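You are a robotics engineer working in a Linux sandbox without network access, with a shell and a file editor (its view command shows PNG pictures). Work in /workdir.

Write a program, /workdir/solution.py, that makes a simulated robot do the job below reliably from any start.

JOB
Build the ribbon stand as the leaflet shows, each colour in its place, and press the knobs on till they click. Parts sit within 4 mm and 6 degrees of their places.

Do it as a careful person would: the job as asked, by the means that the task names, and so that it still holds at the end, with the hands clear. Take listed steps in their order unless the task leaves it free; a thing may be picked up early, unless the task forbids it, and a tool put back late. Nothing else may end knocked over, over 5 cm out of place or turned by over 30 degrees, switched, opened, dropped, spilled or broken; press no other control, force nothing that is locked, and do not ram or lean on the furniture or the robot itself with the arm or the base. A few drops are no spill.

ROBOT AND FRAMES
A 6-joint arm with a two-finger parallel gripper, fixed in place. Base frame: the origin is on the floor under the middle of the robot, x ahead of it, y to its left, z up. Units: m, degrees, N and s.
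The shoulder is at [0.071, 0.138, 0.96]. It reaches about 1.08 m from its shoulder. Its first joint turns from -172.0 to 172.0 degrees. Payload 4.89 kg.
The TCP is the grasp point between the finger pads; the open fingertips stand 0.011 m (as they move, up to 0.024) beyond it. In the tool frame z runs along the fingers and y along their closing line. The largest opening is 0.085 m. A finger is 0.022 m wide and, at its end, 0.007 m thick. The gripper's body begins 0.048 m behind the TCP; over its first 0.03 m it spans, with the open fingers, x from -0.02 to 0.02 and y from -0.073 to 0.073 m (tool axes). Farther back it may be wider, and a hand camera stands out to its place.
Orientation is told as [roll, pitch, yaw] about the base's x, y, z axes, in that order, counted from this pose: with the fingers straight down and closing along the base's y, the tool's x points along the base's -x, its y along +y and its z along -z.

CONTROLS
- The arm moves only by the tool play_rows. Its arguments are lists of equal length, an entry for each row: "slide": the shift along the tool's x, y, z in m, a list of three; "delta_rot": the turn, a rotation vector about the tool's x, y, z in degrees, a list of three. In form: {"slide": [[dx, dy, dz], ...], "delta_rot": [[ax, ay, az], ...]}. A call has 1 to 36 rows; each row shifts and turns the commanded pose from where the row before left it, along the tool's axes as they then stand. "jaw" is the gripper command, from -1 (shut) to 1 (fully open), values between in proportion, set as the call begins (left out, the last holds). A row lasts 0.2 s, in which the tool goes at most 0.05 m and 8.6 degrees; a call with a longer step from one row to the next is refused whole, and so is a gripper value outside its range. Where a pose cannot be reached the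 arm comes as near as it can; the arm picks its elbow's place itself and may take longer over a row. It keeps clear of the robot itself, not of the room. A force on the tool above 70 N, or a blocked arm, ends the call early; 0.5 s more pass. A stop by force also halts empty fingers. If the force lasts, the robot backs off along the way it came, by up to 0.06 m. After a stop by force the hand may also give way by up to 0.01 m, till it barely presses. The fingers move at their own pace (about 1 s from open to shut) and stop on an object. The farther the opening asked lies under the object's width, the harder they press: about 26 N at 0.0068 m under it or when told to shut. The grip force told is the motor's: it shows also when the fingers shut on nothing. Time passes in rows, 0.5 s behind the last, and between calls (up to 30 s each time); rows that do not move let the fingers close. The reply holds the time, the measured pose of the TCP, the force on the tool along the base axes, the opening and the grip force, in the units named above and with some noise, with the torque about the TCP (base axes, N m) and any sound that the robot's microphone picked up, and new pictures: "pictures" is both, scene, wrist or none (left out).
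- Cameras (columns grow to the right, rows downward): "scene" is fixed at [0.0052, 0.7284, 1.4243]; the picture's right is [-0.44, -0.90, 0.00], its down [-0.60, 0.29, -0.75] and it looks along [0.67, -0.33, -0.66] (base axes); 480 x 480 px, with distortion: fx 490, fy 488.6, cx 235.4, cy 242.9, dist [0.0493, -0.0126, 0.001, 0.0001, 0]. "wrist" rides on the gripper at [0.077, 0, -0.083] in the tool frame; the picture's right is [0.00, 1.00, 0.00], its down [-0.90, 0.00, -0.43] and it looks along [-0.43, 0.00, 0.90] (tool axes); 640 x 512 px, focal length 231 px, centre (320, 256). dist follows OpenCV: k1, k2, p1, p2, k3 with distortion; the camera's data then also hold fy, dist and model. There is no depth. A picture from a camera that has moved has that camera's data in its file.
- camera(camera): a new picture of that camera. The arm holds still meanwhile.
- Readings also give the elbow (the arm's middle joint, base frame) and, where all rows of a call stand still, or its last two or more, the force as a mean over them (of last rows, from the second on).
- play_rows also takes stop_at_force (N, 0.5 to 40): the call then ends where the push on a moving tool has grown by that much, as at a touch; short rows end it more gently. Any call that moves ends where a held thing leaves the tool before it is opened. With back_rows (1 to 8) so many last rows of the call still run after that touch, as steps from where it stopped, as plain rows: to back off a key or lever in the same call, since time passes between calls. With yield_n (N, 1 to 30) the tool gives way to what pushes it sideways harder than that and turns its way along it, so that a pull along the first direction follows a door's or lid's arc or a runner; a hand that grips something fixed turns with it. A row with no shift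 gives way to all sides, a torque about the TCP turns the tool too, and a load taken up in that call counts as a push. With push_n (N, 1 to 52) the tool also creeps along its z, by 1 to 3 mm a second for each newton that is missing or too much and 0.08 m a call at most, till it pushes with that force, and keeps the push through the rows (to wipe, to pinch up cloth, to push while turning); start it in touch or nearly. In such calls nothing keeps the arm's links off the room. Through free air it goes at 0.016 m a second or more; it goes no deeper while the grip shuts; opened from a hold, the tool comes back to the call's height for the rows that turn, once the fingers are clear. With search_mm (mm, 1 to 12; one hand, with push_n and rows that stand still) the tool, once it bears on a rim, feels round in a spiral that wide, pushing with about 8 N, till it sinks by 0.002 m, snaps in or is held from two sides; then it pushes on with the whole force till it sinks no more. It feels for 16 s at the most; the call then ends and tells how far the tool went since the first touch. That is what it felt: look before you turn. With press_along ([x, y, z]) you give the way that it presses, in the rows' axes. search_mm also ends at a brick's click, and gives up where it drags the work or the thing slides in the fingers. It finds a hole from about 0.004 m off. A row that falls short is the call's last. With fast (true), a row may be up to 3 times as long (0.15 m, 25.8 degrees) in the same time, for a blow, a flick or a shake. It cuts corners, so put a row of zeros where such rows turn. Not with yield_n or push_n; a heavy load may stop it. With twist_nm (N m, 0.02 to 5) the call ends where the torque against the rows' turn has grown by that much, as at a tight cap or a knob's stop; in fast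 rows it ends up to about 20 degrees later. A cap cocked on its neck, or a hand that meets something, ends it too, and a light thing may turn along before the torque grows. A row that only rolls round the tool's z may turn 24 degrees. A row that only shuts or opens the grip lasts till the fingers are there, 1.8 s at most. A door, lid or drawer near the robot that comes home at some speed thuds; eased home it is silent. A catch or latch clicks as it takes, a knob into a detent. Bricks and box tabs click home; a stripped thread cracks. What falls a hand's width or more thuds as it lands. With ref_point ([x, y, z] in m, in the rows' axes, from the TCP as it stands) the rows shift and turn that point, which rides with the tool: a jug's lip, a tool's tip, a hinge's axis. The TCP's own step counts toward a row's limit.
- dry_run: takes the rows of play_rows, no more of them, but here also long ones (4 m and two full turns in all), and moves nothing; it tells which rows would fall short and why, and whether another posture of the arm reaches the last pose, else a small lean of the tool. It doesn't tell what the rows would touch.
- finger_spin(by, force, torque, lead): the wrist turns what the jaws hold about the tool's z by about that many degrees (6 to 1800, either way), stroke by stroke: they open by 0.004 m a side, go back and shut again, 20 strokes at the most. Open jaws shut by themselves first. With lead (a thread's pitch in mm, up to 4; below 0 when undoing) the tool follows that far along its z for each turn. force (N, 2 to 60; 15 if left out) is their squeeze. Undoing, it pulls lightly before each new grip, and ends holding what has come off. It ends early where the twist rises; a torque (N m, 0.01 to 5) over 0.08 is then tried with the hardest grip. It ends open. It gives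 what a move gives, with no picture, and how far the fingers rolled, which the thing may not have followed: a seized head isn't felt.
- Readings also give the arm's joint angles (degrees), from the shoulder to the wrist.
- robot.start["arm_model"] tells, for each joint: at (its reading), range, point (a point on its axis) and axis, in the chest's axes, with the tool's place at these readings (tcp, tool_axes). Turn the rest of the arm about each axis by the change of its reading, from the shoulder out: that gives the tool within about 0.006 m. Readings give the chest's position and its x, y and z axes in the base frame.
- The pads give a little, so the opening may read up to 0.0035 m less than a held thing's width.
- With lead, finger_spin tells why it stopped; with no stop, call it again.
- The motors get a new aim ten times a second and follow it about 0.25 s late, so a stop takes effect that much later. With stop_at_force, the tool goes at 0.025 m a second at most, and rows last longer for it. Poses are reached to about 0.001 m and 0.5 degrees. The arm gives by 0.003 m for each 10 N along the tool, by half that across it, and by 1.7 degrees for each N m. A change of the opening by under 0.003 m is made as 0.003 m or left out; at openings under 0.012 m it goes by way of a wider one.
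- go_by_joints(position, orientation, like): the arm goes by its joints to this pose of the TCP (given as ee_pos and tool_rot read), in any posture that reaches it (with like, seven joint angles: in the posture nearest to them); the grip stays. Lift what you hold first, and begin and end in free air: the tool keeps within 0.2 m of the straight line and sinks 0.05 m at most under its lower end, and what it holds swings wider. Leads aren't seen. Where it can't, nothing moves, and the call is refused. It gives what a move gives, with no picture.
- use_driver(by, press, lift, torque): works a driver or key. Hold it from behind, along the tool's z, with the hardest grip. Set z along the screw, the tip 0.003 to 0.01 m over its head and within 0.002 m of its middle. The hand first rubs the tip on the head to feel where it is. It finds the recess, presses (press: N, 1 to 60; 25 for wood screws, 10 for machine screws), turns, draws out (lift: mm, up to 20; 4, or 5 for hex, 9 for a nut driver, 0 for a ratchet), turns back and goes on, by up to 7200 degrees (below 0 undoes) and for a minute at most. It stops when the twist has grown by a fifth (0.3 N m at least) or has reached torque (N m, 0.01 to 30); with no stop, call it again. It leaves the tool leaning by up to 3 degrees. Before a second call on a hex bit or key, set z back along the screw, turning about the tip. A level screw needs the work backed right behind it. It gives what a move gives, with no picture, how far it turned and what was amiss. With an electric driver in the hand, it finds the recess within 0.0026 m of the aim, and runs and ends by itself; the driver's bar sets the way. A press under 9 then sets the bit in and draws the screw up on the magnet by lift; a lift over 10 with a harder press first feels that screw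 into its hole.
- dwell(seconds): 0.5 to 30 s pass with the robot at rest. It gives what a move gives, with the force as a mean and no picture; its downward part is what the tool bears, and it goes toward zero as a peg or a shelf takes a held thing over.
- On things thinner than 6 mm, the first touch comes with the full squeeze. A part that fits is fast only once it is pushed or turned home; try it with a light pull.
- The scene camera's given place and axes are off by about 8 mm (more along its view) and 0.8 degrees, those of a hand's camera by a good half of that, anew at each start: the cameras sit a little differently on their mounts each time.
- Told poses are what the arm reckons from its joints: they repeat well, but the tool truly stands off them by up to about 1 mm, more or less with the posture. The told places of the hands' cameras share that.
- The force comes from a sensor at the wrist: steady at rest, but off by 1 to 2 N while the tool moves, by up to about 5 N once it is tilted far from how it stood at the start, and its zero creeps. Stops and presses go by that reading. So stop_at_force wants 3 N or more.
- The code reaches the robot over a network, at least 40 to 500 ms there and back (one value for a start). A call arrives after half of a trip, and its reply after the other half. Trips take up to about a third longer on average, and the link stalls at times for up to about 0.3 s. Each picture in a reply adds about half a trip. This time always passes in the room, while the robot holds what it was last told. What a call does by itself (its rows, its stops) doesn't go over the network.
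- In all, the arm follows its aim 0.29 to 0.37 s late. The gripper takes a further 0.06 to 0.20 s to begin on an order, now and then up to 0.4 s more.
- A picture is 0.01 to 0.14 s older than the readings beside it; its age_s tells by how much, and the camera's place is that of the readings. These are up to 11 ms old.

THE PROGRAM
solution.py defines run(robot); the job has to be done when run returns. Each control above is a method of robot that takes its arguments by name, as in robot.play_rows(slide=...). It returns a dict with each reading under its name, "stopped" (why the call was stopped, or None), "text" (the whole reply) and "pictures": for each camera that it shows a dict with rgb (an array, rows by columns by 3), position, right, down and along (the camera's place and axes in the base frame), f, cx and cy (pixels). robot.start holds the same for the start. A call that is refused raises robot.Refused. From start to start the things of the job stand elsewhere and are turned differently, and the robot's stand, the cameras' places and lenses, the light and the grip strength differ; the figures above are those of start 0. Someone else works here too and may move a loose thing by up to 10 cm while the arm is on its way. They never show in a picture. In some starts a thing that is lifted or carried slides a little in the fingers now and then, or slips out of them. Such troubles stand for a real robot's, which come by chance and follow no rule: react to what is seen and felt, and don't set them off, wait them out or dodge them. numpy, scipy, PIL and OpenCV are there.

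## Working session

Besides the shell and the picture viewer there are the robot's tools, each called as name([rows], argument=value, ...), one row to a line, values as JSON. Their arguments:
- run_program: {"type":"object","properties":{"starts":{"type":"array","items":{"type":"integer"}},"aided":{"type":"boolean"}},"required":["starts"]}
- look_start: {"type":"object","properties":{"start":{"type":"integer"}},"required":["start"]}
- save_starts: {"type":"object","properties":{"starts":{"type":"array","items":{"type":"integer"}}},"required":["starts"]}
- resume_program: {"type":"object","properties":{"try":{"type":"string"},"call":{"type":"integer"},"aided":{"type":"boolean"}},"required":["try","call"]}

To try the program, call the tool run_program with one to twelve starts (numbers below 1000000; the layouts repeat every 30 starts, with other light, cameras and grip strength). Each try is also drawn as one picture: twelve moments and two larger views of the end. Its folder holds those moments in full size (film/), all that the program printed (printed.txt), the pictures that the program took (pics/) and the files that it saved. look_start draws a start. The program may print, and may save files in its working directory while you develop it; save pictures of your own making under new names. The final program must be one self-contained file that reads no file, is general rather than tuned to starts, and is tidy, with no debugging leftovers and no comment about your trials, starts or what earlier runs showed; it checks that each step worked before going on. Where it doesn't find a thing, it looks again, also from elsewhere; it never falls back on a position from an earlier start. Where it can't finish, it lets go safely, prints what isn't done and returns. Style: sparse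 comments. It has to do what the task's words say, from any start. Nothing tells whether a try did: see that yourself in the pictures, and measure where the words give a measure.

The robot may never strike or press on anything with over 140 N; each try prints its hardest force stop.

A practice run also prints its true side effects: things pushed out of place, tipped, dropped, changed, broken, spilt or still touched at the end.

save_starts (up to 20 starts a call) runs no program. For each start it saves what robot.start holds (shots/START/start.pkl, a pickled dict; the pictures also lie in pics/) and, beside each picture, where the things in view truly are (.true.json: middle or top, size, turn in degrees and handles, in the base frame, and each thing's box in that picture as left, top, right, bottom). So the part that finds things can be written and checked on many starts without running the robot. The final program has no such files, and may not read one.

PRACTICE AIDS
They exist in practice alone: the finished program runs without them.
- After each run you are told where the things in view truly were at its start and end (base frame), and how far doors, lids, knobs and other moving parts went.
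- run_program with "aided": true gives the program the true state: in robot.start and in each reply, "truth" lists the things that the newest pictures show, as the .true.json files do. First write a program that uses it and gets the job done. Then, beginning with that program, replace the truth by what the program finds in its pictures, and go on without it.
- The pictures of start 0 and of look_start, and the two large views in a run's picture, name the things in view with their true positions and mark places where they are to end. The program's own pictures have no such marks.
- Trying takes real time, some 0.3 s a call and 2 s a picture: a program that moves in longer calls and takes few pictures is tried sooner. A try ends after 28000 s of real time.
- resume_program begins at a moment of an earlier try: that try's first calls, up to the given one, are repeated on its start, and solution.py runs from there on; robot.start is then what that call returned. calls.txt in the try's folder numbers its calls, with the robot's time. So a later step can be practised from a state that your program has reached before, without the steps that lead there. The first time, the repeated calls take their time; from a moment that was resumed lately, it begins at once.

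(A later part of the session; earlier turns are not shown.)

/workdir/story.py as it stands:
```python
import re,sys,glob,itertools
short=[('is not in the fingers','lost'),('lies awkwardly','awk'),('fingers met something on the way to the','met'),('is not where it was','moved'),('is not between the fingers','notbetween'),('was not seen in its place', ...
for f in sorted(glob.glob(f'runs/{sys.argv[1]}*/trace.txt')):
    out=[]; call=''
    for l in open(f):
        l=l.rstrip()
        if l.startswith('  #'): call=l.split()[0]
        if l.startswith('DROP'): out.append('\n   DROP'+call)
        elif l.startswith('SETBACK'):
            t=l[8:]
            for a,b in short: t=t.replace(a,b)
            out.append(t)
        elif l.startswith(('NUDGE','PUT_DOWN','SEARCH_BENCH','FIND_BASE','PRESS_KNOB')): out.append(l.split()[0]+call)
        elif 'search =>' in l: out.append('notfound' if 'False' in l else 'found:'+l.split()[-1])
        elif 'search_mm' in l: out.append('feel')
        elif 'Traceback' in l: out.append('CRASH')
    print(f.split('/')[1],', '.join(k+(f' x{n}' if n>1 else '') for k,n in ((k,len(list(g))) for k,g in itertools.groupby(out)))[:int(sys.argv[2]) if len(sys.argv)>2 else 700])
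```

run_program(starts=[30,59,51,49,50,38,39,43,44,53,60,81], aided=false)

```text
start 30: the program ran to its end; ended at 611 s after 175 calls; force stops 0; side effects: none; picture: runs/013_start30/film.png
truly, at the start (base frame, m): ribbon stand base middle [0.756, 0.492, 0.754], turned -60.0 degrees; spindle middle [0.541, 0.774, 0.798], turned -45.0 degrees; spindle middle [0.58, 0.735, 0.798], turned -45.0 degrees; spindle middle [0.619, 0.697, 0.798], turned -45.0 degrees; red ribbon spool middle [0.971, 0.158, 0.756], turned 58.0 degrees; orange ribbon spool middle [0.808, 0.206, 0.756], turned 124.0 degrees; green ribbon spool middle [0.681, 0.371, 0.751], turned 146.0 degrees; yellow ribbon spool middle [1.079, 0.266, 0.751], turned 131.0 degrees; pink ribbon spool middle [1.014, 0.32, 0.751], turned -145.0 degrees; blue ribbon spool middle [0.877, 0.308, 0.756], turned 11.0 degrees; purple ribbon spool middle [1.052, 0.06, 0.756], turned -76.0 degrees; top rail middle [0.495, 0.651, 0.759], turned -45.0 degrees; knob middle [0.601, 0.456, 0.751], turned -2.0 degrees; knob middle [0.48, 0.442, 0.751], turned -157.0 degrees; knob middle [0.512, 0.739, 0.751], turned -107.0 degrees
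truly, at the end (base frame, m): ribbon stand base middle [0.756, 0.492, 0.754], turned -60.0 degrees; red ribbon spool middle [0.712, 0.569, 0.784], turned 58.0 degrees; orange ribbon spool middle [0.712, 0.568, 0.817], turned 144.0 degrees; green ribbon spool middle [0.756, 0.492, 0.779], turned -34.0 degrees; yellow ribbon spool middle [0.756, 0.493, 0.801], turned 131.0 degrees; pink ribbon spool middle [0.755, 0.492, 0.823], turned -125.0 degrees; blue ribbon spool middle [0.8, 0.415, 0.784], turned -49.0 degrees; purple ribbon spool middle [0.801, 0.416, 0.817], turned -47.0 degrees; top rail middle [0.755, 0.492, 0.845], turned -60.0 degrees; knob middle [0.712, 0.568, 0.862], turned 0.0 degrees; knob middle [0.756, 0.492, 0.862], turned -158.0 degrees; knob middle [0.8, 0.416, 0.862], turned -129.0 degrees
The ribbon stand is built.
setbacks 2 cpu 31

start 59: the program ran to its end; ended at 537 s after 158 calls; force stops 0; side effects: none; picture: runs/013_start59/film.png
truly, at the start (base frame, m): ribbon stand base middle [0.594, 0.487, 0.754], turned -130.0 degrees; spindle middle [0.364, 0.81, 0.798], turned -45.0 degrees; spindle middle [0.403, 0.771, 0.798], turned -45.0 degrees; spindle middle [0.442, 0.732, 0.798], turned -45.0 degrees; red ribbon spool middle [0.892, 0.217, 0.756], turned -149.0 degrees; orange ribbon spool middle [0.401, 0.501, 0.756], turned -109.0 degrees; green ribbon spool middle [0.773, 0.453, 0.751], turned 51.0 degrees; yellow ribbon spool middle [0.734, 0.129, 0.751], turned 137.0 degrees; pink ribbon spool middle [0.866, 0.388, 0.751], turned -98.0 degrees; blue ribbon spool middle [0.405, 0.378, 0.756], turned 146.0 degrees; purple ribbon spool middle [0.595, 0.225, 0.756], turned 103.0 degrees; top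 rail middle [0.318, 0.686, 0.759], turned -45.0 degrees; knob middle [0.218, 0.792, 0.751], turned 75.0 degrees; knob middle [0.49, 0.545, 0.751], turned 87.0 degrees; knob middle [0.302, 0.523, 0.751], turned -60.0 degrees
truly, at the end (base frame, m): ribbon stand base middle [0.594, 0.487, 0.754], turned -130.0 degrees; red ribbon spool middle [0.651, 0.554, 0.784], turned -119.0 degrees; orange ribbon spool middle [0.652, 0.555, 0.817], turned -169.0 degrees; green ribbon spool middle [0.594, 0.487, 0.779], turned 50.0 degrees; yellow ribbon spool middle [0.594, 0.487, 0.801], turned 137.0 degrees; pink ribbon spool middle [0.594, 0.487, 0.823], turned -130.0 degrees; blue ribbon spool middle [0.537, 0.42, 0.784], turned 65.0 degrees; purple ribbon spool middle [0.538, 0.421, 0.817], turned 72.0 degrees; top rail middle [0.594, 0.487, 0.845], turned -130.0 degrees; knob middle [0.538, 0.421, 0.862], turned -14.0 degrees; knob middle [0.652, 0.554, 0.862], turned 26.0 degrees; knob middle [0.594, 0.487, 0.862], turned -130.0 degrees
The ribbon stand is built.
setbacks 1 cpu 37

start 51: the program ran to its end; ended at 532 s after 158 calls; force stops 0; side effects: none; picture: runs/013_start51/film.png
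truly, at the start (base frame, m): ribbon stand base middle [0.704, 0.431, 0.754], turned 132.0 degrees; spindle middle [0.506, 0.81, 0.798], turned -45.0 degrees; spindle middle [0.544, 0.771, 0.798], turned -45.0 degrees; spindle middle [0.583, 0.732, 0.798], turned -45.0 degrees; red ribbon spool middle [1.049, 0.162, 0.756], turned 30.0 degrees; orange ribbon spool middle [0.561, 0.387, 0.756], turned 87.0 degrees; green ribbon spool middle [0.736, 0.224, 0.751], turned -46.0 degrees; yellow ribbon spool middle [0.843, 0.099, 0.751], turned 52.0 degrees; pink ribbon spool middle [1.033, 0.309, 0.751], turned -142.0 degrees; blue ribbon spool middle [0.723, 0.607, 0.756], turned 121.0 degrees; purple ribbon spool middle [0.884, 0.249, 0.756], turned 66.0 degrees; top rail middle [0.46, 0.686, 0.759], turned -45.0 degrees; knob middle [0.501, 0.742, 0.751], turned 105.0 degrees; knob middle [0.316, 0.596, 0.751], turned -133.0 degrees; knob middle [0.465, 0.552, 0.751], turned -168.0 degrees
truly, at the end (base frame, m): ribbon stand base middle [0.704, 0.431, 0.754], turned 132.0 degrees; red ribbon spool middle [0.763, 0.366, 0.784], turned 42.0 degrees; orange ribbon spool middle [0.762, 0.365, 0.817], turned 78.0 degrees; green ribbon spool middle [0.704, 0.431, 0.779], turned 173.0 degrees; yellow ribbon spool middle [0.704, 0.431, 0.801], turned 45.0 degrees; pink ribbon spool middle [0.704, 0.432, 0.823], turned -140.0 degrees; blue ribbon spool middle [0.645, 0.498, 0.784], turned -108.0 degrees; purple ribbon spool middle [0.646, 0.498, 0.817], turned 82.0 degrees; top rail middle [0.703, 0.431, 0.845], turned -48.0 degrees; knob middle [0.704, 0.431, 0.862], turned 86.0 degrees; knob middle [0.645, 0.497, 0.862], turned -152.0 degrees; knob middle [0.762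, 0.366, 0.862], turned 174.0 degrees
The ribbon stand is built.
setbacks 0 cpu 29

start 49: the program ran to its end; ended at 526 s after 158 calls; force stops 0; side effects: none; picture: runs/013_start49/film.png
truly, at the start (base frame, m): ribbon stand base middle [0.67, 0.494, 0.754], turned -40.0 degrees; spindle middle [0.506, 0.81, 0.798], turned -45.0 degrees; spindle middle [0.544, 0.771, 0.798], turned -45.0 degrees; spindle middle [0.583, 0.732, 0.798], turned -45.0 degrees; red ribbon spool middle [0.882, 0.151, 0.756], turned 89.0 degrees; orange ribbon spool middle [0.589, 0.388, 0.756], turned -142.0 degrees; green ribbon spool middle [0.777, 0.2, 0.751], turned -137.0 degrees; yellow ribbon spool middle [0.704, 0.286, 0.751], turned -116.0 degrees; pink ribbon spool middle [0.967, 0.216, 0.751], turned 159.0 degrees; blue ribbon spool middle [0.874, 0.294, 0.756], turned -148.0 degrees; purple ribbon spool middle [0.939, 0.065, 0.756], turned 41.0 degrees; top rail middle [0.46, 0.686, 0.759], turned -45.0 degrees; knob middle [0.444, 0.528, 0.751], turned 114.0 degrees; knob middle [0.689, 0.606, 0.751], turned 66.0 degrees; knob middle [0.754, 0.576, 0.751], turned -66.0 degrees
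truly, at the end (base frame, m): ribbon stand base middle [0.67, 0.493, 0.754], turned -40.0 degrees; red ribbon spool middle [0.602, 0.55, 0.784], turned -125.0 degrees; orange ribbon spool middle [0.603, 0.55, 0.817], turned -122.0 degrees; green ribbon spool middle [0.67, 0.493, 0.779], turned 87.0 degrees; yellow ribbon spool middle [0.67, 0.494, 0.801], turned -116.0 degrees; pink ribbon spool middle [0.671, 0.494, 0.823], turned -160.0 degrees; blue ribbon spool middle [0.739, 0.438, 0.784], turned 173.0 degrees; purple ribbon spool middle [0.738, 0.437, 0.817], turned 71.0 degrees; top rail middle [0.67, 0.493, 0.845], turned -39.0 degrees; knob middle [0.739, 0.437, 0.862], turned 106.0 degrees; knob middle [0.602, 0.55, 0.862], turned 118.0 degrees; knob middle [0.67, 0.493, 0.862], turned -34.0 degrees
The ribbon stand is built.
setbacks 0 cpu 29

start 50: the program ran to its end; ended at 461 s after 155 calls; force stops 0; side effects: none; picture: runs/013_start50/film.png
truly, at the start (base frame, m): ribbon stand base middle [0.537, 0.457, 0.754], turned 3.0 degrees; spindle middle [0.4, 0.845, 0.798], turned -45.0 degrees; spindle middle [0.438, 0.806, 0.798], turned -45.0 degrees; spindle middle [0.477, 0.767, 0.798], turned -45.0 degrees; red ribbon spool middle [0.827, 0.495, 0.756], turned -131.0 degrees; orange ribbon spool middle [0.756, 0.427, 0.756], turned -41.0 degrees; green ribbon spool middle [0.706, 0.651, 0.751], turned -10.0 degrees; yellow ribbon spool middle [0.882, 0.149, 0.751], turned 126.0 degrees; pink ribbon spool middle [0.93, 0.428, 0.751], turned 112.0 degrees; blue ribbon spool middle [0.782, 0.333, 0.756], turned -44.0 degrees; purple ribbon spool middle [0.632, 0.226, 0.756], turned 39.0 degrees; top rail middle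 [0.354, 0.721, 0.759], turned -45.0 degrees; knob middle [0.349, 0.792, 0.751], turned 55.0 degrees; knob middle [0.46, 0.907, 0.751], turned 4.0 degrees; knob middle [0.618, 0.695, 0.751], turned 180.0 degrees
truly, at the end (base frame, m): ribbon stand base middle [0.537, 0.456, 0.754], turned 3.0 degrees; red ribbon spool middle [0.449, 0.451, 0.784], turned -147.0 degrees; orange ribbon spool middle [0.45, 0.451, 0.817], turned 13.0 degrees; green ribbon spool middle [0.537, 0.457, 0.779], turned -36.0 degrees; yellow ribbon spool middle [0.538, 0.456, 0.801], turned 179.0 degrees; pink ribbon spool middle [0.538, 0.456, 0.823], turned 145.0 degrees; blue ribbon spool middle [0.626, 0.461, 0.784], turned 59.0 degrees; purple ribbon spool middle [0.625, 0.461, 0.817], turned 102.0 degrees; top rail middle [0.537, 0.456, 0.845], turned -177.0 degrees; knob middle [0.538, 0.456, 0.862], turned 68.0 degrees; knob middle [0.626, 0.461, 0.862], turned 7.0 degrees; knob middle [0.449, 0.451, 0.862], turned -148.0 degrees
The ribbon stand is built.
setbacks 0 cpu 28

start 38: the program ran to its end; ended at 530 s after 160 calls; force stops 0; side effects: none; picture: runs/013_start38/film.png
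truly, at the start (base frame, m): ribbon stand base middle [0.733, 0.479, 0.754], turned -49.0 degrees; spindle middle [0.47, 0.774, 0.798], turned -45.0 degrees; spindle middle [0.509, 0.735, 0.798], turned -45.0 degrees; spindle middle [0.548, 0.697, 0.798], turned -45.0 degrees; red ribbon spool middle [0.921, 0.045, 0.756], turned 142.0 degrees; orange ribbon spool middle [0.894, 0.165, 0.756], turned -167.0 degrees; green ribbon spool middle [0.56, 0.333, 0.751], turned 3.0 degrees; yellow ribbon spool middle [1.014, 0.093, 0.751], turned -21.0 degrees; pink ribbon spool middle [0.759, 0.146, 0.751], turned 98.0 degrees; blue ribbon spool middle [0.979, 0.415, 0.756], turned -123.0 degrees; purple ribbon spool middle [0.828, 0.271, 0.756], turned 31.0 degrees; top rail middle [0.424, 0.651, 0.759], turned -45.0 degrees; knob middle [0.463, 0.486, 0.751], turned 172.0 degrees; knob middle [0.217, 0.636, 0.751], turned 61.0 degrees; knob middle [0.649, 0.378, 0.751], turned -37.0 degrees
truly, at the end (base frame, m): ribbon stand base middle [0.733, 0.479, 0.754], turned -49.0 degrees; red ribbon spool middle [0.676, 0.545, 0.784], turned 83.0 degrees; orange ribbon spool middle [0.675, 0.546, 0.817], turned -136.0 degrees; green ribbon spool middle [0.733, 0.479, 0.779], turned -155.0 degrees; yellow ribbon spool middle [0.733, 0.48, 0.801], turned 50.0 degrees; pink ribbon spool middle [0.734, 0.48, 0.823], turned 139.0 degrees; blue ribbon spool middle [0.792, 0.413, 0.784], turned -122.0 degrees; purple ribbon spool middle [0.791, 0.413, 0.817], turned 42.0 degrees; top rail middle [0.733, 0.479, 0.845], turned -48.0 degrees; knob middle [0.734, 0.479, 0.862], turned 164.0 degrees; knob middle [0.792, 0.413, 0.862], turned 22.0 degrees; knob middle [0.675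, 0.545, 0.862], turned -26.0 degrees
The ribbon stand is built.
setbacks 0 cpu 31

start 39: the program ran to its end; ended at 572 s after 168 calls; force stops 0; side effects: none; picture: runs/013_start39/film.png
truly, at the start (base frame, m): ribbon stand base middle [0.507, 0.535, 0.754], turned 51.0 degrees; spindle middle [0.364, 0.81, 0.798], turned -45.0 degrees; spindle middle [0.403, 0.771, 0.798], turned -45.0 degrees; spindle middle [0.442, 0.732, 0.798], turned -45.0 degrees; red ribbon spool middle [0.811, 0.304, 0.756], turned -4.0 degrees; orange ribbon spool middle [0.642, 0.227, 0.756], turned -52.0 degrees; green ribbon spool middle [0.685, 0.35, 0.751], turned 78.0 degrees; yellow ribbon spool middle [0.741, 0.063, 0.751], turned -64.0 degrees; pink ribbon spool middle [0.771, 0.443, 0.751], turned -156.0 degrees; blue ribbon spool middle [0.705, 0.169, 0.756], turned 80.0 degrees; purple ribbon spool middle [0.992, 0.296, 0.756], turned -90.0 degrees; top rail middle [0.318, 0.686, 0.759], turned -45.0 degrees; knob middle [0.408, 0.825, 0.751], turned -154.0 degrees; knob middle [0.421, 0.681, 0.751], turned 57.0 degrees; knob middle [0.517, 0.382, 0.751], turned 11.0 degrees
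truly, at the end (base frame, m): ribbon stand base middle [0.507, 0.535, 0.754], turned 51.0 degrees; red ribbon spool middle [0.453, 0.467, 0.784], turned -3.0 degrees; orange ribbon spool middle [0.453, 0.467, 0.817], turned -81.0 degrees; green ribbon spool middle [0.507, 0.537, 0.779], turned 19.0 degrees; yellow ribbon spool middle [0.508, 0.536, 0.801], turned -53.0 degrees; pink ribbon spool middle [0.507, 0.536, 0.823], turned 174.0 degrees; blue ribbon spool middle [0.562, 0.605, 0.784], turned 62.0 degrees; purple ribbon spool middle [0.562, 0.605, 0.817], turned -109.0 degrees; top rail middle [0.507, 0.536, 0.845], turned -129.0 degrees; knob middle [0.563, 0.606, 0.862], turned 136.0 degrees; knob middle [0.507, 0.536, 0.862], turned -11.0 degrees; knob middle [0.453, 0.467, 0.862], turned -38.0 degrees
The ribbon stand is built.
setbacks 1 cpu 39

start 43: the program ran to its end; ended at 503 s after 151 calls; force stops 0; side effects: none; picture: runs/013_start43/film.png
truly, at the start (base frame, m): ribbon stand base middle [0.581, 0.498, 0.754], turned -44.0 degrees; spindle middle [0.4, 0.845, 0.798], turned -45.0 degrees; spindle middle [0.438, 0.806, 0.798], turned -45.0 degrees; spindle middle [0.477, 0.767, 0.798], turned -45.0 degrees; red ribbon spool middle [0.807, 0.083, 0.756], turned 139.0 degrees; orange ribbon spool middle [0.49, 0.404, 0.756], turned -150.0 degrees; green ribbon spool middle [0.849, 0.247, 0.751], turned -170.0 degrees; yellow ribbon spool middle [0.722, 0.176, 0.751], turned 162.0 degrees; pink ribbon spool middle [0.792, 0.353, 0.751], turned -50.0 degrees; blue ribbon spool middle [0.565, 0.338, 0.756], turned 66.0 degrees; purple ribbon spool middle [0.828, 0.475, 0.756], turned 37.0 degrees; top rail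 middle [0.354, 0.721, 0.759], turned -45.0 degrees; knob middle [0.191, 0.649, 0.751], turned -148.0 degrees; knob middle [0.534, 0.83, 0.751], turned 125.0 degrees; knob middle [0.69, 0.577, 0.751], turned 138.0 degrees
truly, at the end (base frame, m): ribbon stand base middle [0.581, 0.498, 0.754], turned -44.0 degrees; red ribbon spool middle [0.518, 0.558, 0.784], turned -176.0 degrees; orange ribbon spool middle [0.519, 0.559, 0.817], turned -144.0 degrees; green ribbon spool middle [0.582, 0.498, 0.779], turned -73.0 degrees; yellow ribbon spool middle [0.581, 0.498, 0.801], turned 169.0 degrees; pink ribbon spool middle [0.582, 0.498, 0.823], turned -25.0 degrees; blue ribbon spool middle [0.645, 0.437, 0.784], turned 72.0 degrees; purple ribbon spool middle [0.647, 0.437, 0.817], turned 43.0 degrees; top rail middle [0.581, 0.497, 0.845], turned -43.0 degrees; knob middle [0.646, 0.437, 0.862], turned 169.0 degrees; knob middle [0.582, 0.498, 0.862], turned 112.0 degrees; knob middle [0.518, 0.558, 0.862], turned 164.0 degrees
The ribbon stand is built.
setbacks 0 cpu 32

start 44: the program ran to its end; ended at 516 s after 153 calls; force stops 0; side effects: none; picture: runs/013_start44/film.png
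truly, at the start (base frame, m): ribbon stand base middle [0.59, 0.559, 0.754], turned 170.0 degrees; spindle middle [0.4, 0.845, 0.798], turned -45.0 degrees; spindle middle [0.438, 0.806, 0.798], turned -45.0 degrees; spindle middle [0.477, 0.767, 0.798], turned -45.0 degrees; red ribbon spool middle [0.917, 0.187, 0.756], turned -80.0 degrees; orange ribbon spool middle [0.822, 0.396, 0.756], turned 79.0 degrees; green ribbon spool middle [0.696, 0.392, 0.751], turned 41.0 degrees; yellow ribbon spool middle [0.842, 0.077, 0.751], turned -25.0 degrees; pink ribbon spool middle [0.72, 0.17, 0.751], turned -81.0 degrees; blue ribbon spool middle [0.923, 0.332, 0.756], turned -34.0 degrees; purple ribbon spool middle [0.613, 0.305, 0.756], turned -40.0 degrees; top rail middle [0.354, 0.721, 0.759], turned -45.0 degrees; knob middle [0.296, 0.926, 0.751], turned -86.0 degrees; knob middle [0.242, 0.648, 0.751], turned -103.0 degrees; knob middle [0.431, 0.733, 0.751], turned 79.0 degrees
truly, at the end (base frame, m): ribbon stand base middle [0.59, 0.559, 0.754], turned 170.0 degrees; red ribbon spool middle [0.676, 0.543, 0.784], turned -80.0 degrees; orange ribbon spool middle [0.676, 0.544, 0.817], turned 119.0 degrees; green ribbon spool middle [0.589, 0.559, 0.779], turned 111.0 degrees; yellow ribbon spool middle [0.589, 0.559, 0.801], turned 23.0 degrees; pink ribbon spool middle [0.59, 0.559, 0.823], turned -28.0 degrees; blue ribbon spool middle [0.503, 0.574, 0.784], turned 124.0 degrees; purple ribbon spool middle [0.503, 0.575, 0.817], turned -1.0 degrees; top rail middle [0.589, 0.559, 0.845], turned 169.0 degrees; knob middle [0.504, 0.575, 0.862], turned -95.0 degrees; knob middle [0.59, 0.559, 0.862], turned -105.0 degrees; knob middle [0.676, 0.543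, 0.862], turned 88.0 degrees
The ribbon stand is built.
setbacks 0 cpu 31

start 53: the program ran to its end; ended at 629 s after 176 calls; force stops 0; side effects: none; picture: runs/013_start53/film.png
truly, at the start (base frame, m): ribbon stand base middle [0.571, 0.505, 0.754], turned -45.0 degrees; spindle middle [0.364, 0.81, 0.798], turned -45.0 degrees; spindle middle [0.403, 0.771, 0.798], turned -45.0 degrees; spindle middle [0.442, 0.732, 0.798], turned -45.0 degrees; red ribbon spool middle [0.76, 0.117, 0.756], turned -41.0 degrees; orange ribbon spool middle [0.783, 0.469, 0.756], turned -156.0 degrees; green ribbon spool middle [0.608, 0.297, 0.751], turned -115.0 degrees; yellow ribbon spool middle [0.74, 0.356, 0.751], turned 117.0 degrees; pink ribbon spool middle [0.692, 0.249, 0.751], turned -16.0 degrees; blue ribbon spool middle [0.508, 0.407, 0.756], turned -68.0 degrees; purple ribbon spool middle [0.439, 0.325, 0.756], turned 138.0 degrees; top rail middle [0.318, 0.686, 0.759], turned -45.0 degrees; knob middle [0.217, 0.789, 0.751], turned -178.0 degrees; knob middle [0.514, 0.842, 0.751], turned -67.0 degrees; knob middle [0.402, 0.562, 0.751], turned -143.0 degrees
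truly, at the end (base frame, m): ribbon stand base middle [0.571, 0.505, 0.754], turned -45.0 degrees; red ribbon spool middle [0.508, 0.568, 0.784], turned 3.0 degrees; orange ribbon spool middle [0.509, 0.568, 0.817], turned -131.0 degrees; green ribbon spool middle [0.571, 0.506, 0.779], turned -90.0 degrees; yellow ribbon spool middle [0.571, 0.505, 0.801], turned 112.0 degrees; pink ribbon spool middle [0.571, 0.506, 0.823], turned 19.0 degrees; blue ribbon spool middle [0.633, 0.443, 0.784], turned -63.0 degrees; purple ribbon spool middle [0.634, 0.444, 0.817], turned 140.0 degrees; top rail middle [0.571, 0.505, 0.845], turned -44.0 degrees; knob middle [0.571, 0.506, 0.862], turned 147.0 degrees; knob middle [0.508, 0.567, 0.862], turned -72.0 degrees; knob middle [0.634, 0.444, 0.862], turned -157.0 degrees
The ribbon stand is built.
setbacks 2 cpu 40

start 60: the program ran to its end; ended at 544 s after 160 calls; force stops 0; side effects: none; picture: runs/013_start60/film.png
truly, at the start (base frame, m): ribbon stand base middle [0.756, 0.492, 0.754], turned -60.0 degrees; spindle middle [0.541, 0.774, 0.798], turned -45.0 degrees; spindle middle [0.58, 0.735, 0.798], turned -45.0 degrees; spindle middle [0.619, 0.697, 0.798], turned -45.0 degrees; red ribbon spool middle [0.971, 0.158, 0.756], turned 58.0 degrees; orange ribbon spool middle [0.808, 0.206, 0.756], turned 124.0 degrees; green ribbon spool middle [0.681, 0.371, 0.751], turned 146.0 degrees; yellow ribbon spool middle [1.079, 0.266, 0.751], turned 131.0 degrees; pink ribbon spool middle [1.014, 0.32, 0.751], turned -145.0 degrees; blue ribbon spool middle [0.877, 0.308, 0.756], turned 11.0 degrees; purple ribbon spool middle [1.052, 0.06, 0.756], turned -76.0 degrees; top rail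 middle [0.495, 0.651, 0.759], turned -45.0 degrees; knob middle [0.601, 0.456, 0.751], turned -2.0 degrees; knob middle [0.48, 0.442, 0.751], turned -157.0 degrees; knob middle [0.512, 0.739, 0.751], turned -107.0 degrees
truly, at the end (base frame, m): ribbon stand base middle [0.756, 0.492, 0.754], turned -60.0 degrees; red ribbon spool middle [0.711, 0.568, 0.784], turned -12.0 degrees; orange ribbon spool middle [0.712, 0.568, 0.817], turned 145.0 degrees; green ribbon spool middle [0.756, 0.491, 0.779], turned -34.0 degrees; yellow ribbon spool middle [0.756, 0.492, 0.801], turned 131.0 degrees; pink ribbon spool middle [0.756, 0.492, 0.823], turned -125.0 degrees; blue ribbon spool middle [0.8, 0.416, 0.784], turned -49.0 degrees; purple ribbon spool middle [0.8, 0.416, 0.817], turned -55.0 degrees; top rail middle [0.756, 0.491, 0.845], turned -60.0 degrees; knob middle [0.711, 0.568, 0.862], turned 0.0 degrees; knob middle [0.756, 0.492, 0.862], turned -157.0 degrees; knob middle [0.8, 0.416, 0.862], turned -135.0 degrees
The ribbon stand is built.
setbacks 0 cpu 29

start 81: the program ran to its end; ended at 514 s after 159 calls; force stops 0; side effects: none; picture: runs/013_start81/film.png
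truly, at the start (base frame, m): ribbon stand base middle [0.704, 0.431, 0.754], turned 132.0 degrees; spindle middle [0.506, 0.81, 0.798], turned -45.0 degrees; spindle middle [0.544, 0.771, 0.798], turned -45.0 degrees; spindle middle [0.583, 0.732, 0.798], turned -45.0 degrees; red ribbon spool middle [1.049, 0.162, 0.756], turned 30.0 degrees; orange ribbon spool middle [0.561, 0.387, 0.756], turned 87.0 degrees; green ribbon spool middle [0.736, 0.224, 0.751], turned -46.0 degrees; yellow ribbon spool middle [0.843, 0.099, 0.751], turned 52.0 degrees; pink ribbon spool middle [1.033, 0.309, 0.751], turned -142.0 degrees; blue ribbon spool middle [0.723, 0.607, 0.756], turned 121.0 degrees; purple ribbon spool middle [0.884, 0.249, 0.756], turned 66.0 degrees; top rail middle [0.46, 0.686, 0.759], turned -45.0 degrees; knob middle [0.501, 0.742, 0.751], turned 105.0 degrees; knob middle [0.316, 0.596, 0.751], turned -133.0 degrees; knob middle [0.465, 0.552, 0.751], turned -168.0 degrees
truly, at the end (base frame, m): ribbon stand base middle [0.704, 0.431, 0.754], turned 132.0 degrees; red ribbon spool middle [0.762, 0.365, 0.784], turned 41.0 degrees; orange ribbon spool middle [0.763, 0.367, 0.817], turned 78.0 degrees; green ribbon spool middle [0.705, 0.432, 0.779], turned 166.0 degrees; yellow ribbon spool middle [0.704, 0.431, 0.801], turned 53.0 degrees; pink ribbon spool middle [0.704, 0.432, 0.823], turned -141.0 degrees; blue ribbon spool middle [0.646, 0.497, 0.784], turned -109.0 degrees; purple ribbon spool middle [0.647, 0.498, 0.817], turned 88.0 degrees; top rail middle [0.704, 0.432, 0.845], turned -49.0 degrees; knob middle [0.704, 0.431, 0.862], turned 87.0 degrees; knob middle [0.646, 0.498, 0.862], turned -152.0 degrees; knob middle [0.762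, 0.366, 0.862], turned 174.0 degrees
The ribbon stand is built.
setbacks 0 cpu 29
```

```bash
cd /workdir && wc -l src/*.py && cat mk.sh && python3 story.py 013 2>&1 | head -60
```

```text
  112 src/a_arm.py
  107 src/b_view.py
  121 src/c_fit.py
  301 src/d_find.py
  136 src/e_move.py
  110 src/f_bench.py
  225 src/g_scout.py
  412 src/h_build.py
 1524 total
cat src/*.py tail.py $1 > solution.py; python3 -c "import solution"
013_start30 red moved, found:yaw0.0, purple lost, found:yaw0.0
013_start38 feel
013_start39 pink moved, found:yaw0.0, notfound, SEARCH_BENCH#145, found:yaw0.0
013_start43 
013_start44 
013_start49 feel
013_start50 feel
013_start51 
013_start53 yellow lost, found:yaw0.0, top rail lost, found:yaw143.9, notfound, SEARCH_BENCH#153, found:yaw0.0
013_start59 pink notbetween, found:yaw0.0
013_start60 
013_start81 
```

```bash
cd /workdir && cat src/a_arm.py src/b_view.py
```

```text
"""Builds the ribbon stand: spindles, spools, top rail and knobs, guided by the wrist camera."""
import copy
import functools
import itertools

import cv2
import numpy as np
from scipy.ndimage import binary_dilation, gaussian_filter1d, label
from scipy.optimize import least_squares
from scipy.spatial.transform import Rotation

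UP = np.array([0.0, 0.0, 1.0])
TOOL_DOWN = np.diag([-1.0, 1.0, -1.0])


def norm(v):
    return float(np.linalg.norm(v))


def unit(v):
    return v / np.maximum(np.linalg.norm(v, axis=-1, keepdims=True), 1e-12)


def wrap(angle, period=360.0):
    return (angle + period / 2) % period - period / 2


def heading(v):
    return float(np.degrees(np.arctan2(v[1], v[0])))


def level(angle):
    return np.array([np.cos(np.radians(angle)), np.sin(np.radians(angle)), 0.0])


def turn(vector):
    return cv2.Rodrigues(np.radians(np.asarray(vector, float)))[0]


def turn_vector(matrix):
    return Rotation.from_matrix(matrix).as_rotvec(degrees=True)


def hand_axes(yaw, lean=0.0):
    """Fingers down and leaning towards yaw; the camera rides on the opposite side."""
    return turn([0, 0, yaw]) @ turn([0, -lean, 0]) @ TOOL_DOWN


def leaning(axis):
    """Axes with z along the axis and y level."""
    return turn([0, 0, heading(axis)]) @ turn([0, np.degrees(np.arccos(np.clip(axis[2], -1, 1))), 0])


class Pose:
    def __init__(self, p=(0, 0, 0), R=None):
        self.p = np.array(p, float)
        self.R = np.eye(3) if R is None else np.array(R, float)

    def __mul__(self, other):
        return Pose(self.R @ other.p + self.p, self.R @ other.R)

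    def __call__(self, points):
        return np.asarray(points, float) @ self.R.T + self.p

    def inv(self):
        return Pose(-self.R.T @ self.p, self.R.T)

    def shifted(self, by):
        return Pose(self.p + by, self.R)

    def at_height(self, z):
        return Pose([self.p[0], self.p[1], z], self.R)

    def gap(self, other):
        return norm(other.p - self.p), norm(turn_vector(self.R.T @ other.R))

    def towards(self, other, share):
        return Pose(self.p + share * (other.p - self.p), self.R @ turn(share * turn_vector(self.R.T @ other.R)))


class Kinematics:
    """Elbow-up solution of the arm, with link lengths taken from its model."""

    def __init__(self, start):
        model = start["arm_model"]
        point, axis = np.array(model["point"]), np.array(model["axis"])
        side = axis[1]
        self.foot = np.array(start["chest position"]) + point[0]
        self.upper = norm(np.cross(point[3] - point[1], side))
        self.fore = norm(np.cross(point[4] - point[3], side))
        self.offset = float((point[5] - point[0]) @ side)
        self.wrist = abs(float((point[6] - point[5]) @ axis[5]))
        self.hand = abs(float((np.array(model["tcp"]) - point[5]) @ axis[6]))
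        self.roll_range = model["range"][6]

    def solve(self, tool):
        """Returns spare reach, the last joint's angle and the centres of elbow and wrist joints."""
        x, y, z = tool.R.T
        w3 = tool.p - self.hand * z
        out = w3 - self.foot
        pan = heading(out) - np.degrees(np.arcsin(min(1.0, self.offset / norm(out[:2]))))
        ahead, side = level(pan), level(pan + 90)
        link = unit(np.cross(z, side))
        w2 = w3 - self.wrist * link
        w1 = w2 - self.offset * side
        span = w1 - self.foot
        length = norm(span)
        cosine = (self.upper ** 2 + length ** 2 - self.fore ** 2) / (2 * self.upper * length)
        rise = np.arctan2(span[2], span @ ahead) + np.arccos(np.clip(cosine, -1, 1))
        elbow = self.foot + self.upper * (np.cos(rise) * ahead + np.sin(rise) * UP)
        roll = float(np.degrees(np.arctan2(link @ y, -link @ x)))
        return self.upper + self.fore - length, roll, (elbow, w1, w2, w3)


class Mount:
    """Where the wrist camera truly sits, compared with where it is told to be."""

    def __init__(self, picture, tool):
        self.on_tool = tool.inv() * self.told(picture)
        self.offset = np.zeros(3)
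        self.error = Pose()

    @staticmethod
    def told(picture):
        axes = np.column_stack([picture["right"], picture["down"], picture["along"]])
        return Pose(picture["position"], Rotation.from_matrix(axes).as_matrix())

    def match_readings(self, views):
        terms = np.vstack([np.hstack([view.reading.R, np.eye(3)]) for view in views] + [0.3 * np.eye(6)[3:]])
        gaps = np.concatenate([view.told.p - view.reading.p for view in views] + [np.zeros(3)])
        solution = np.linalg.lstsq(terms, gaps, rcond=None)[0]
        axes = Rotation.from_matrix([view.reading.R.T @ view.told.R for view in views]).mean().as_matrix()
        self.on_tool, self.offset = Pose(solution[:3], axes), solution[3:]


class View:
    """A wrist picture, balanced so that the table is white, with its camera's pose."""

    def __init__(self, picture, reading, opening, mount):
        self.told, self.reading, self.opening = Mount.told(picture), reading, opening
        self.f, self.screen = picture["f"], None
        self.centre = np.array([picture["cx"], picture["cy"]]) - 0.5
        raw = np.asarray(picture["rgb"], np.float32)
        few = raw[::4, ::4].reshape(-1, 3)
        high, low = few.max(1), few.min(1)
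        pale = (high - low < 0.25 * high) & (high > 0.6 * np.percentile(high, 95))
        unclipped = pale & (high < 250)
        white = np.median(few[unclipped], axis=0) if unclipped.sum() > 50 else np.full(3, 200.0)
        white *= (np.percentile(few[pale, 1], 70) if pale.any() else 200.0) / white[1]
        self.rgb = raw / white.astype(np.float32)
        self.hsv = cv2.cvtColor(cv2.GaussianBlur(self.rgb, (0, 0), 0.6), cv2.COLOR_RGB2HSV)
        self.remount(mount)

    def remount(self, mount):
        camera = self.told.shifted(-mount.offset)
        self.tool, self.eye = camera * mount.on_tool.inv(), camera * mount.error
        self.free = np.ones(self.rgb.shape[:2], np.float32)
        for piece in hand_pieces(self.opening):
            self.paint(self.free, self.tool(piece), 0)

    def project(self, points, eye=None):
        eye = eye or self.eye
        local = (np.asarray(points) - eye.p) @ eye.R
        return self.centre + self.f * local[..., :2] / np.maximum(local[..., 2:], 0.005)

    def rays(self, pixels):
        flat = (np.asarray(pixels, float) - self.centre) / self.f
        return unit(np.concatenate([flat, np.ones_like(flat[..., :1])], -1) @ self.eye.R.T)

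    def sample(self, pixels, image=None):
        image = self.rgb if image is None else image
        if not pixels.size:
            return np.zeros(pixels.shape[:-1] + image.shape[2:])
        pixels = np.clip(pixels, -9, 2000).astype(np.float32)
        values = cv2.remap(image, pixels.reshape(len(pixels), -1, 2), None, cv2.INTER_LINEAR)
        return values.reshape(pixels.shape[:-1] + image.shape[2:])

    def shows(self, pixels, margin=5):
        """Which pixels are in the picture and not behind the hand."""
        size = np.array(self.free.shape[::-1])
        return ((pixels > margin) & (pixels < size - 1 - margin)).all(-1) & (self.sample(pixels, self.free) > 0.5)

    def paint(self, image, points, value):
        hull = cv2.convexHull(np.clip(self.project(points), -2e4, 2e4).astype(np.float32))
        cv2.fillConvexPoly(image, np.round(hull).astype(np.int32), value)

    def coloured(self, hue, width, saturation):
        h, s, v = cv2.split(self.hsv)
        return ((np.abs(wrap(h - hue)) < width) & (s > saturation) & (s * v > 0.08)).astype(np.float32)

    def paler(self):
        """Pixels that are paler than their surroundings, as a spindle is on the base."""
        blue = np.clip(200 * self.rgb[..., 2], 0, 255).astype(np.uint8)
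        return cv2.blur(blue, (3, 3)) > 1.13 * cv2.medianBlur(blue, 51)


def grid(centre, reach, step):
    span = np.arange(-round(reach / step), round(reach / step) + 1) * step
    return np.dstack([*np.meshgrid(span, span), np.zeros((len(span),) * 2)]) + centre


PALM = -0.048


def fingertip(opening):
    """How far the fingertips stand beyond the TCP."""
    return 0.0243 - 0.0572 + np.sqrt(0.0572 ** 2 - (opening / 2 - 0.0058) ** 2)


def hand_pieces(opening):
    """Corners of the convex pieces of the hand: fingers, knuckles, inner links, outer links and palm."""
    y, z = opening / 2, fingertip(opening)
    profiles = [(0.011, [(y, z), (y + 0.007, z), (y + 0.015, z - 0.038), (y, z - 0.038)]),
                (0.014, [(y + 0.002, z - 0.038), (y + 0.015, z - 0.038), (y + 0.031, z - 0.047), (y + 0.031, z - 0.056)]),
                (0.020, [(y + 0.002, z - 0.041), (y + 0.013, z - 0.046), (0.022, -0.075), (0.010, -0.068)]),
                (0.014, [(y + 0.019, z - 0.05), (y + 0.031, z - 0.05), (0.061 + y / 4, -0.075), (0.03, -0.075)])]
    pieces = [np.array([(x, side * a, b) for x in (-half, half) for a, b in profile])
              for half, profile in profiles for side in (-1, 1)]
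    return pieces + [np.vstack([block(0.06, 0.026, -0.07, -0.058), lathe((0.038, -0.075))])]
```

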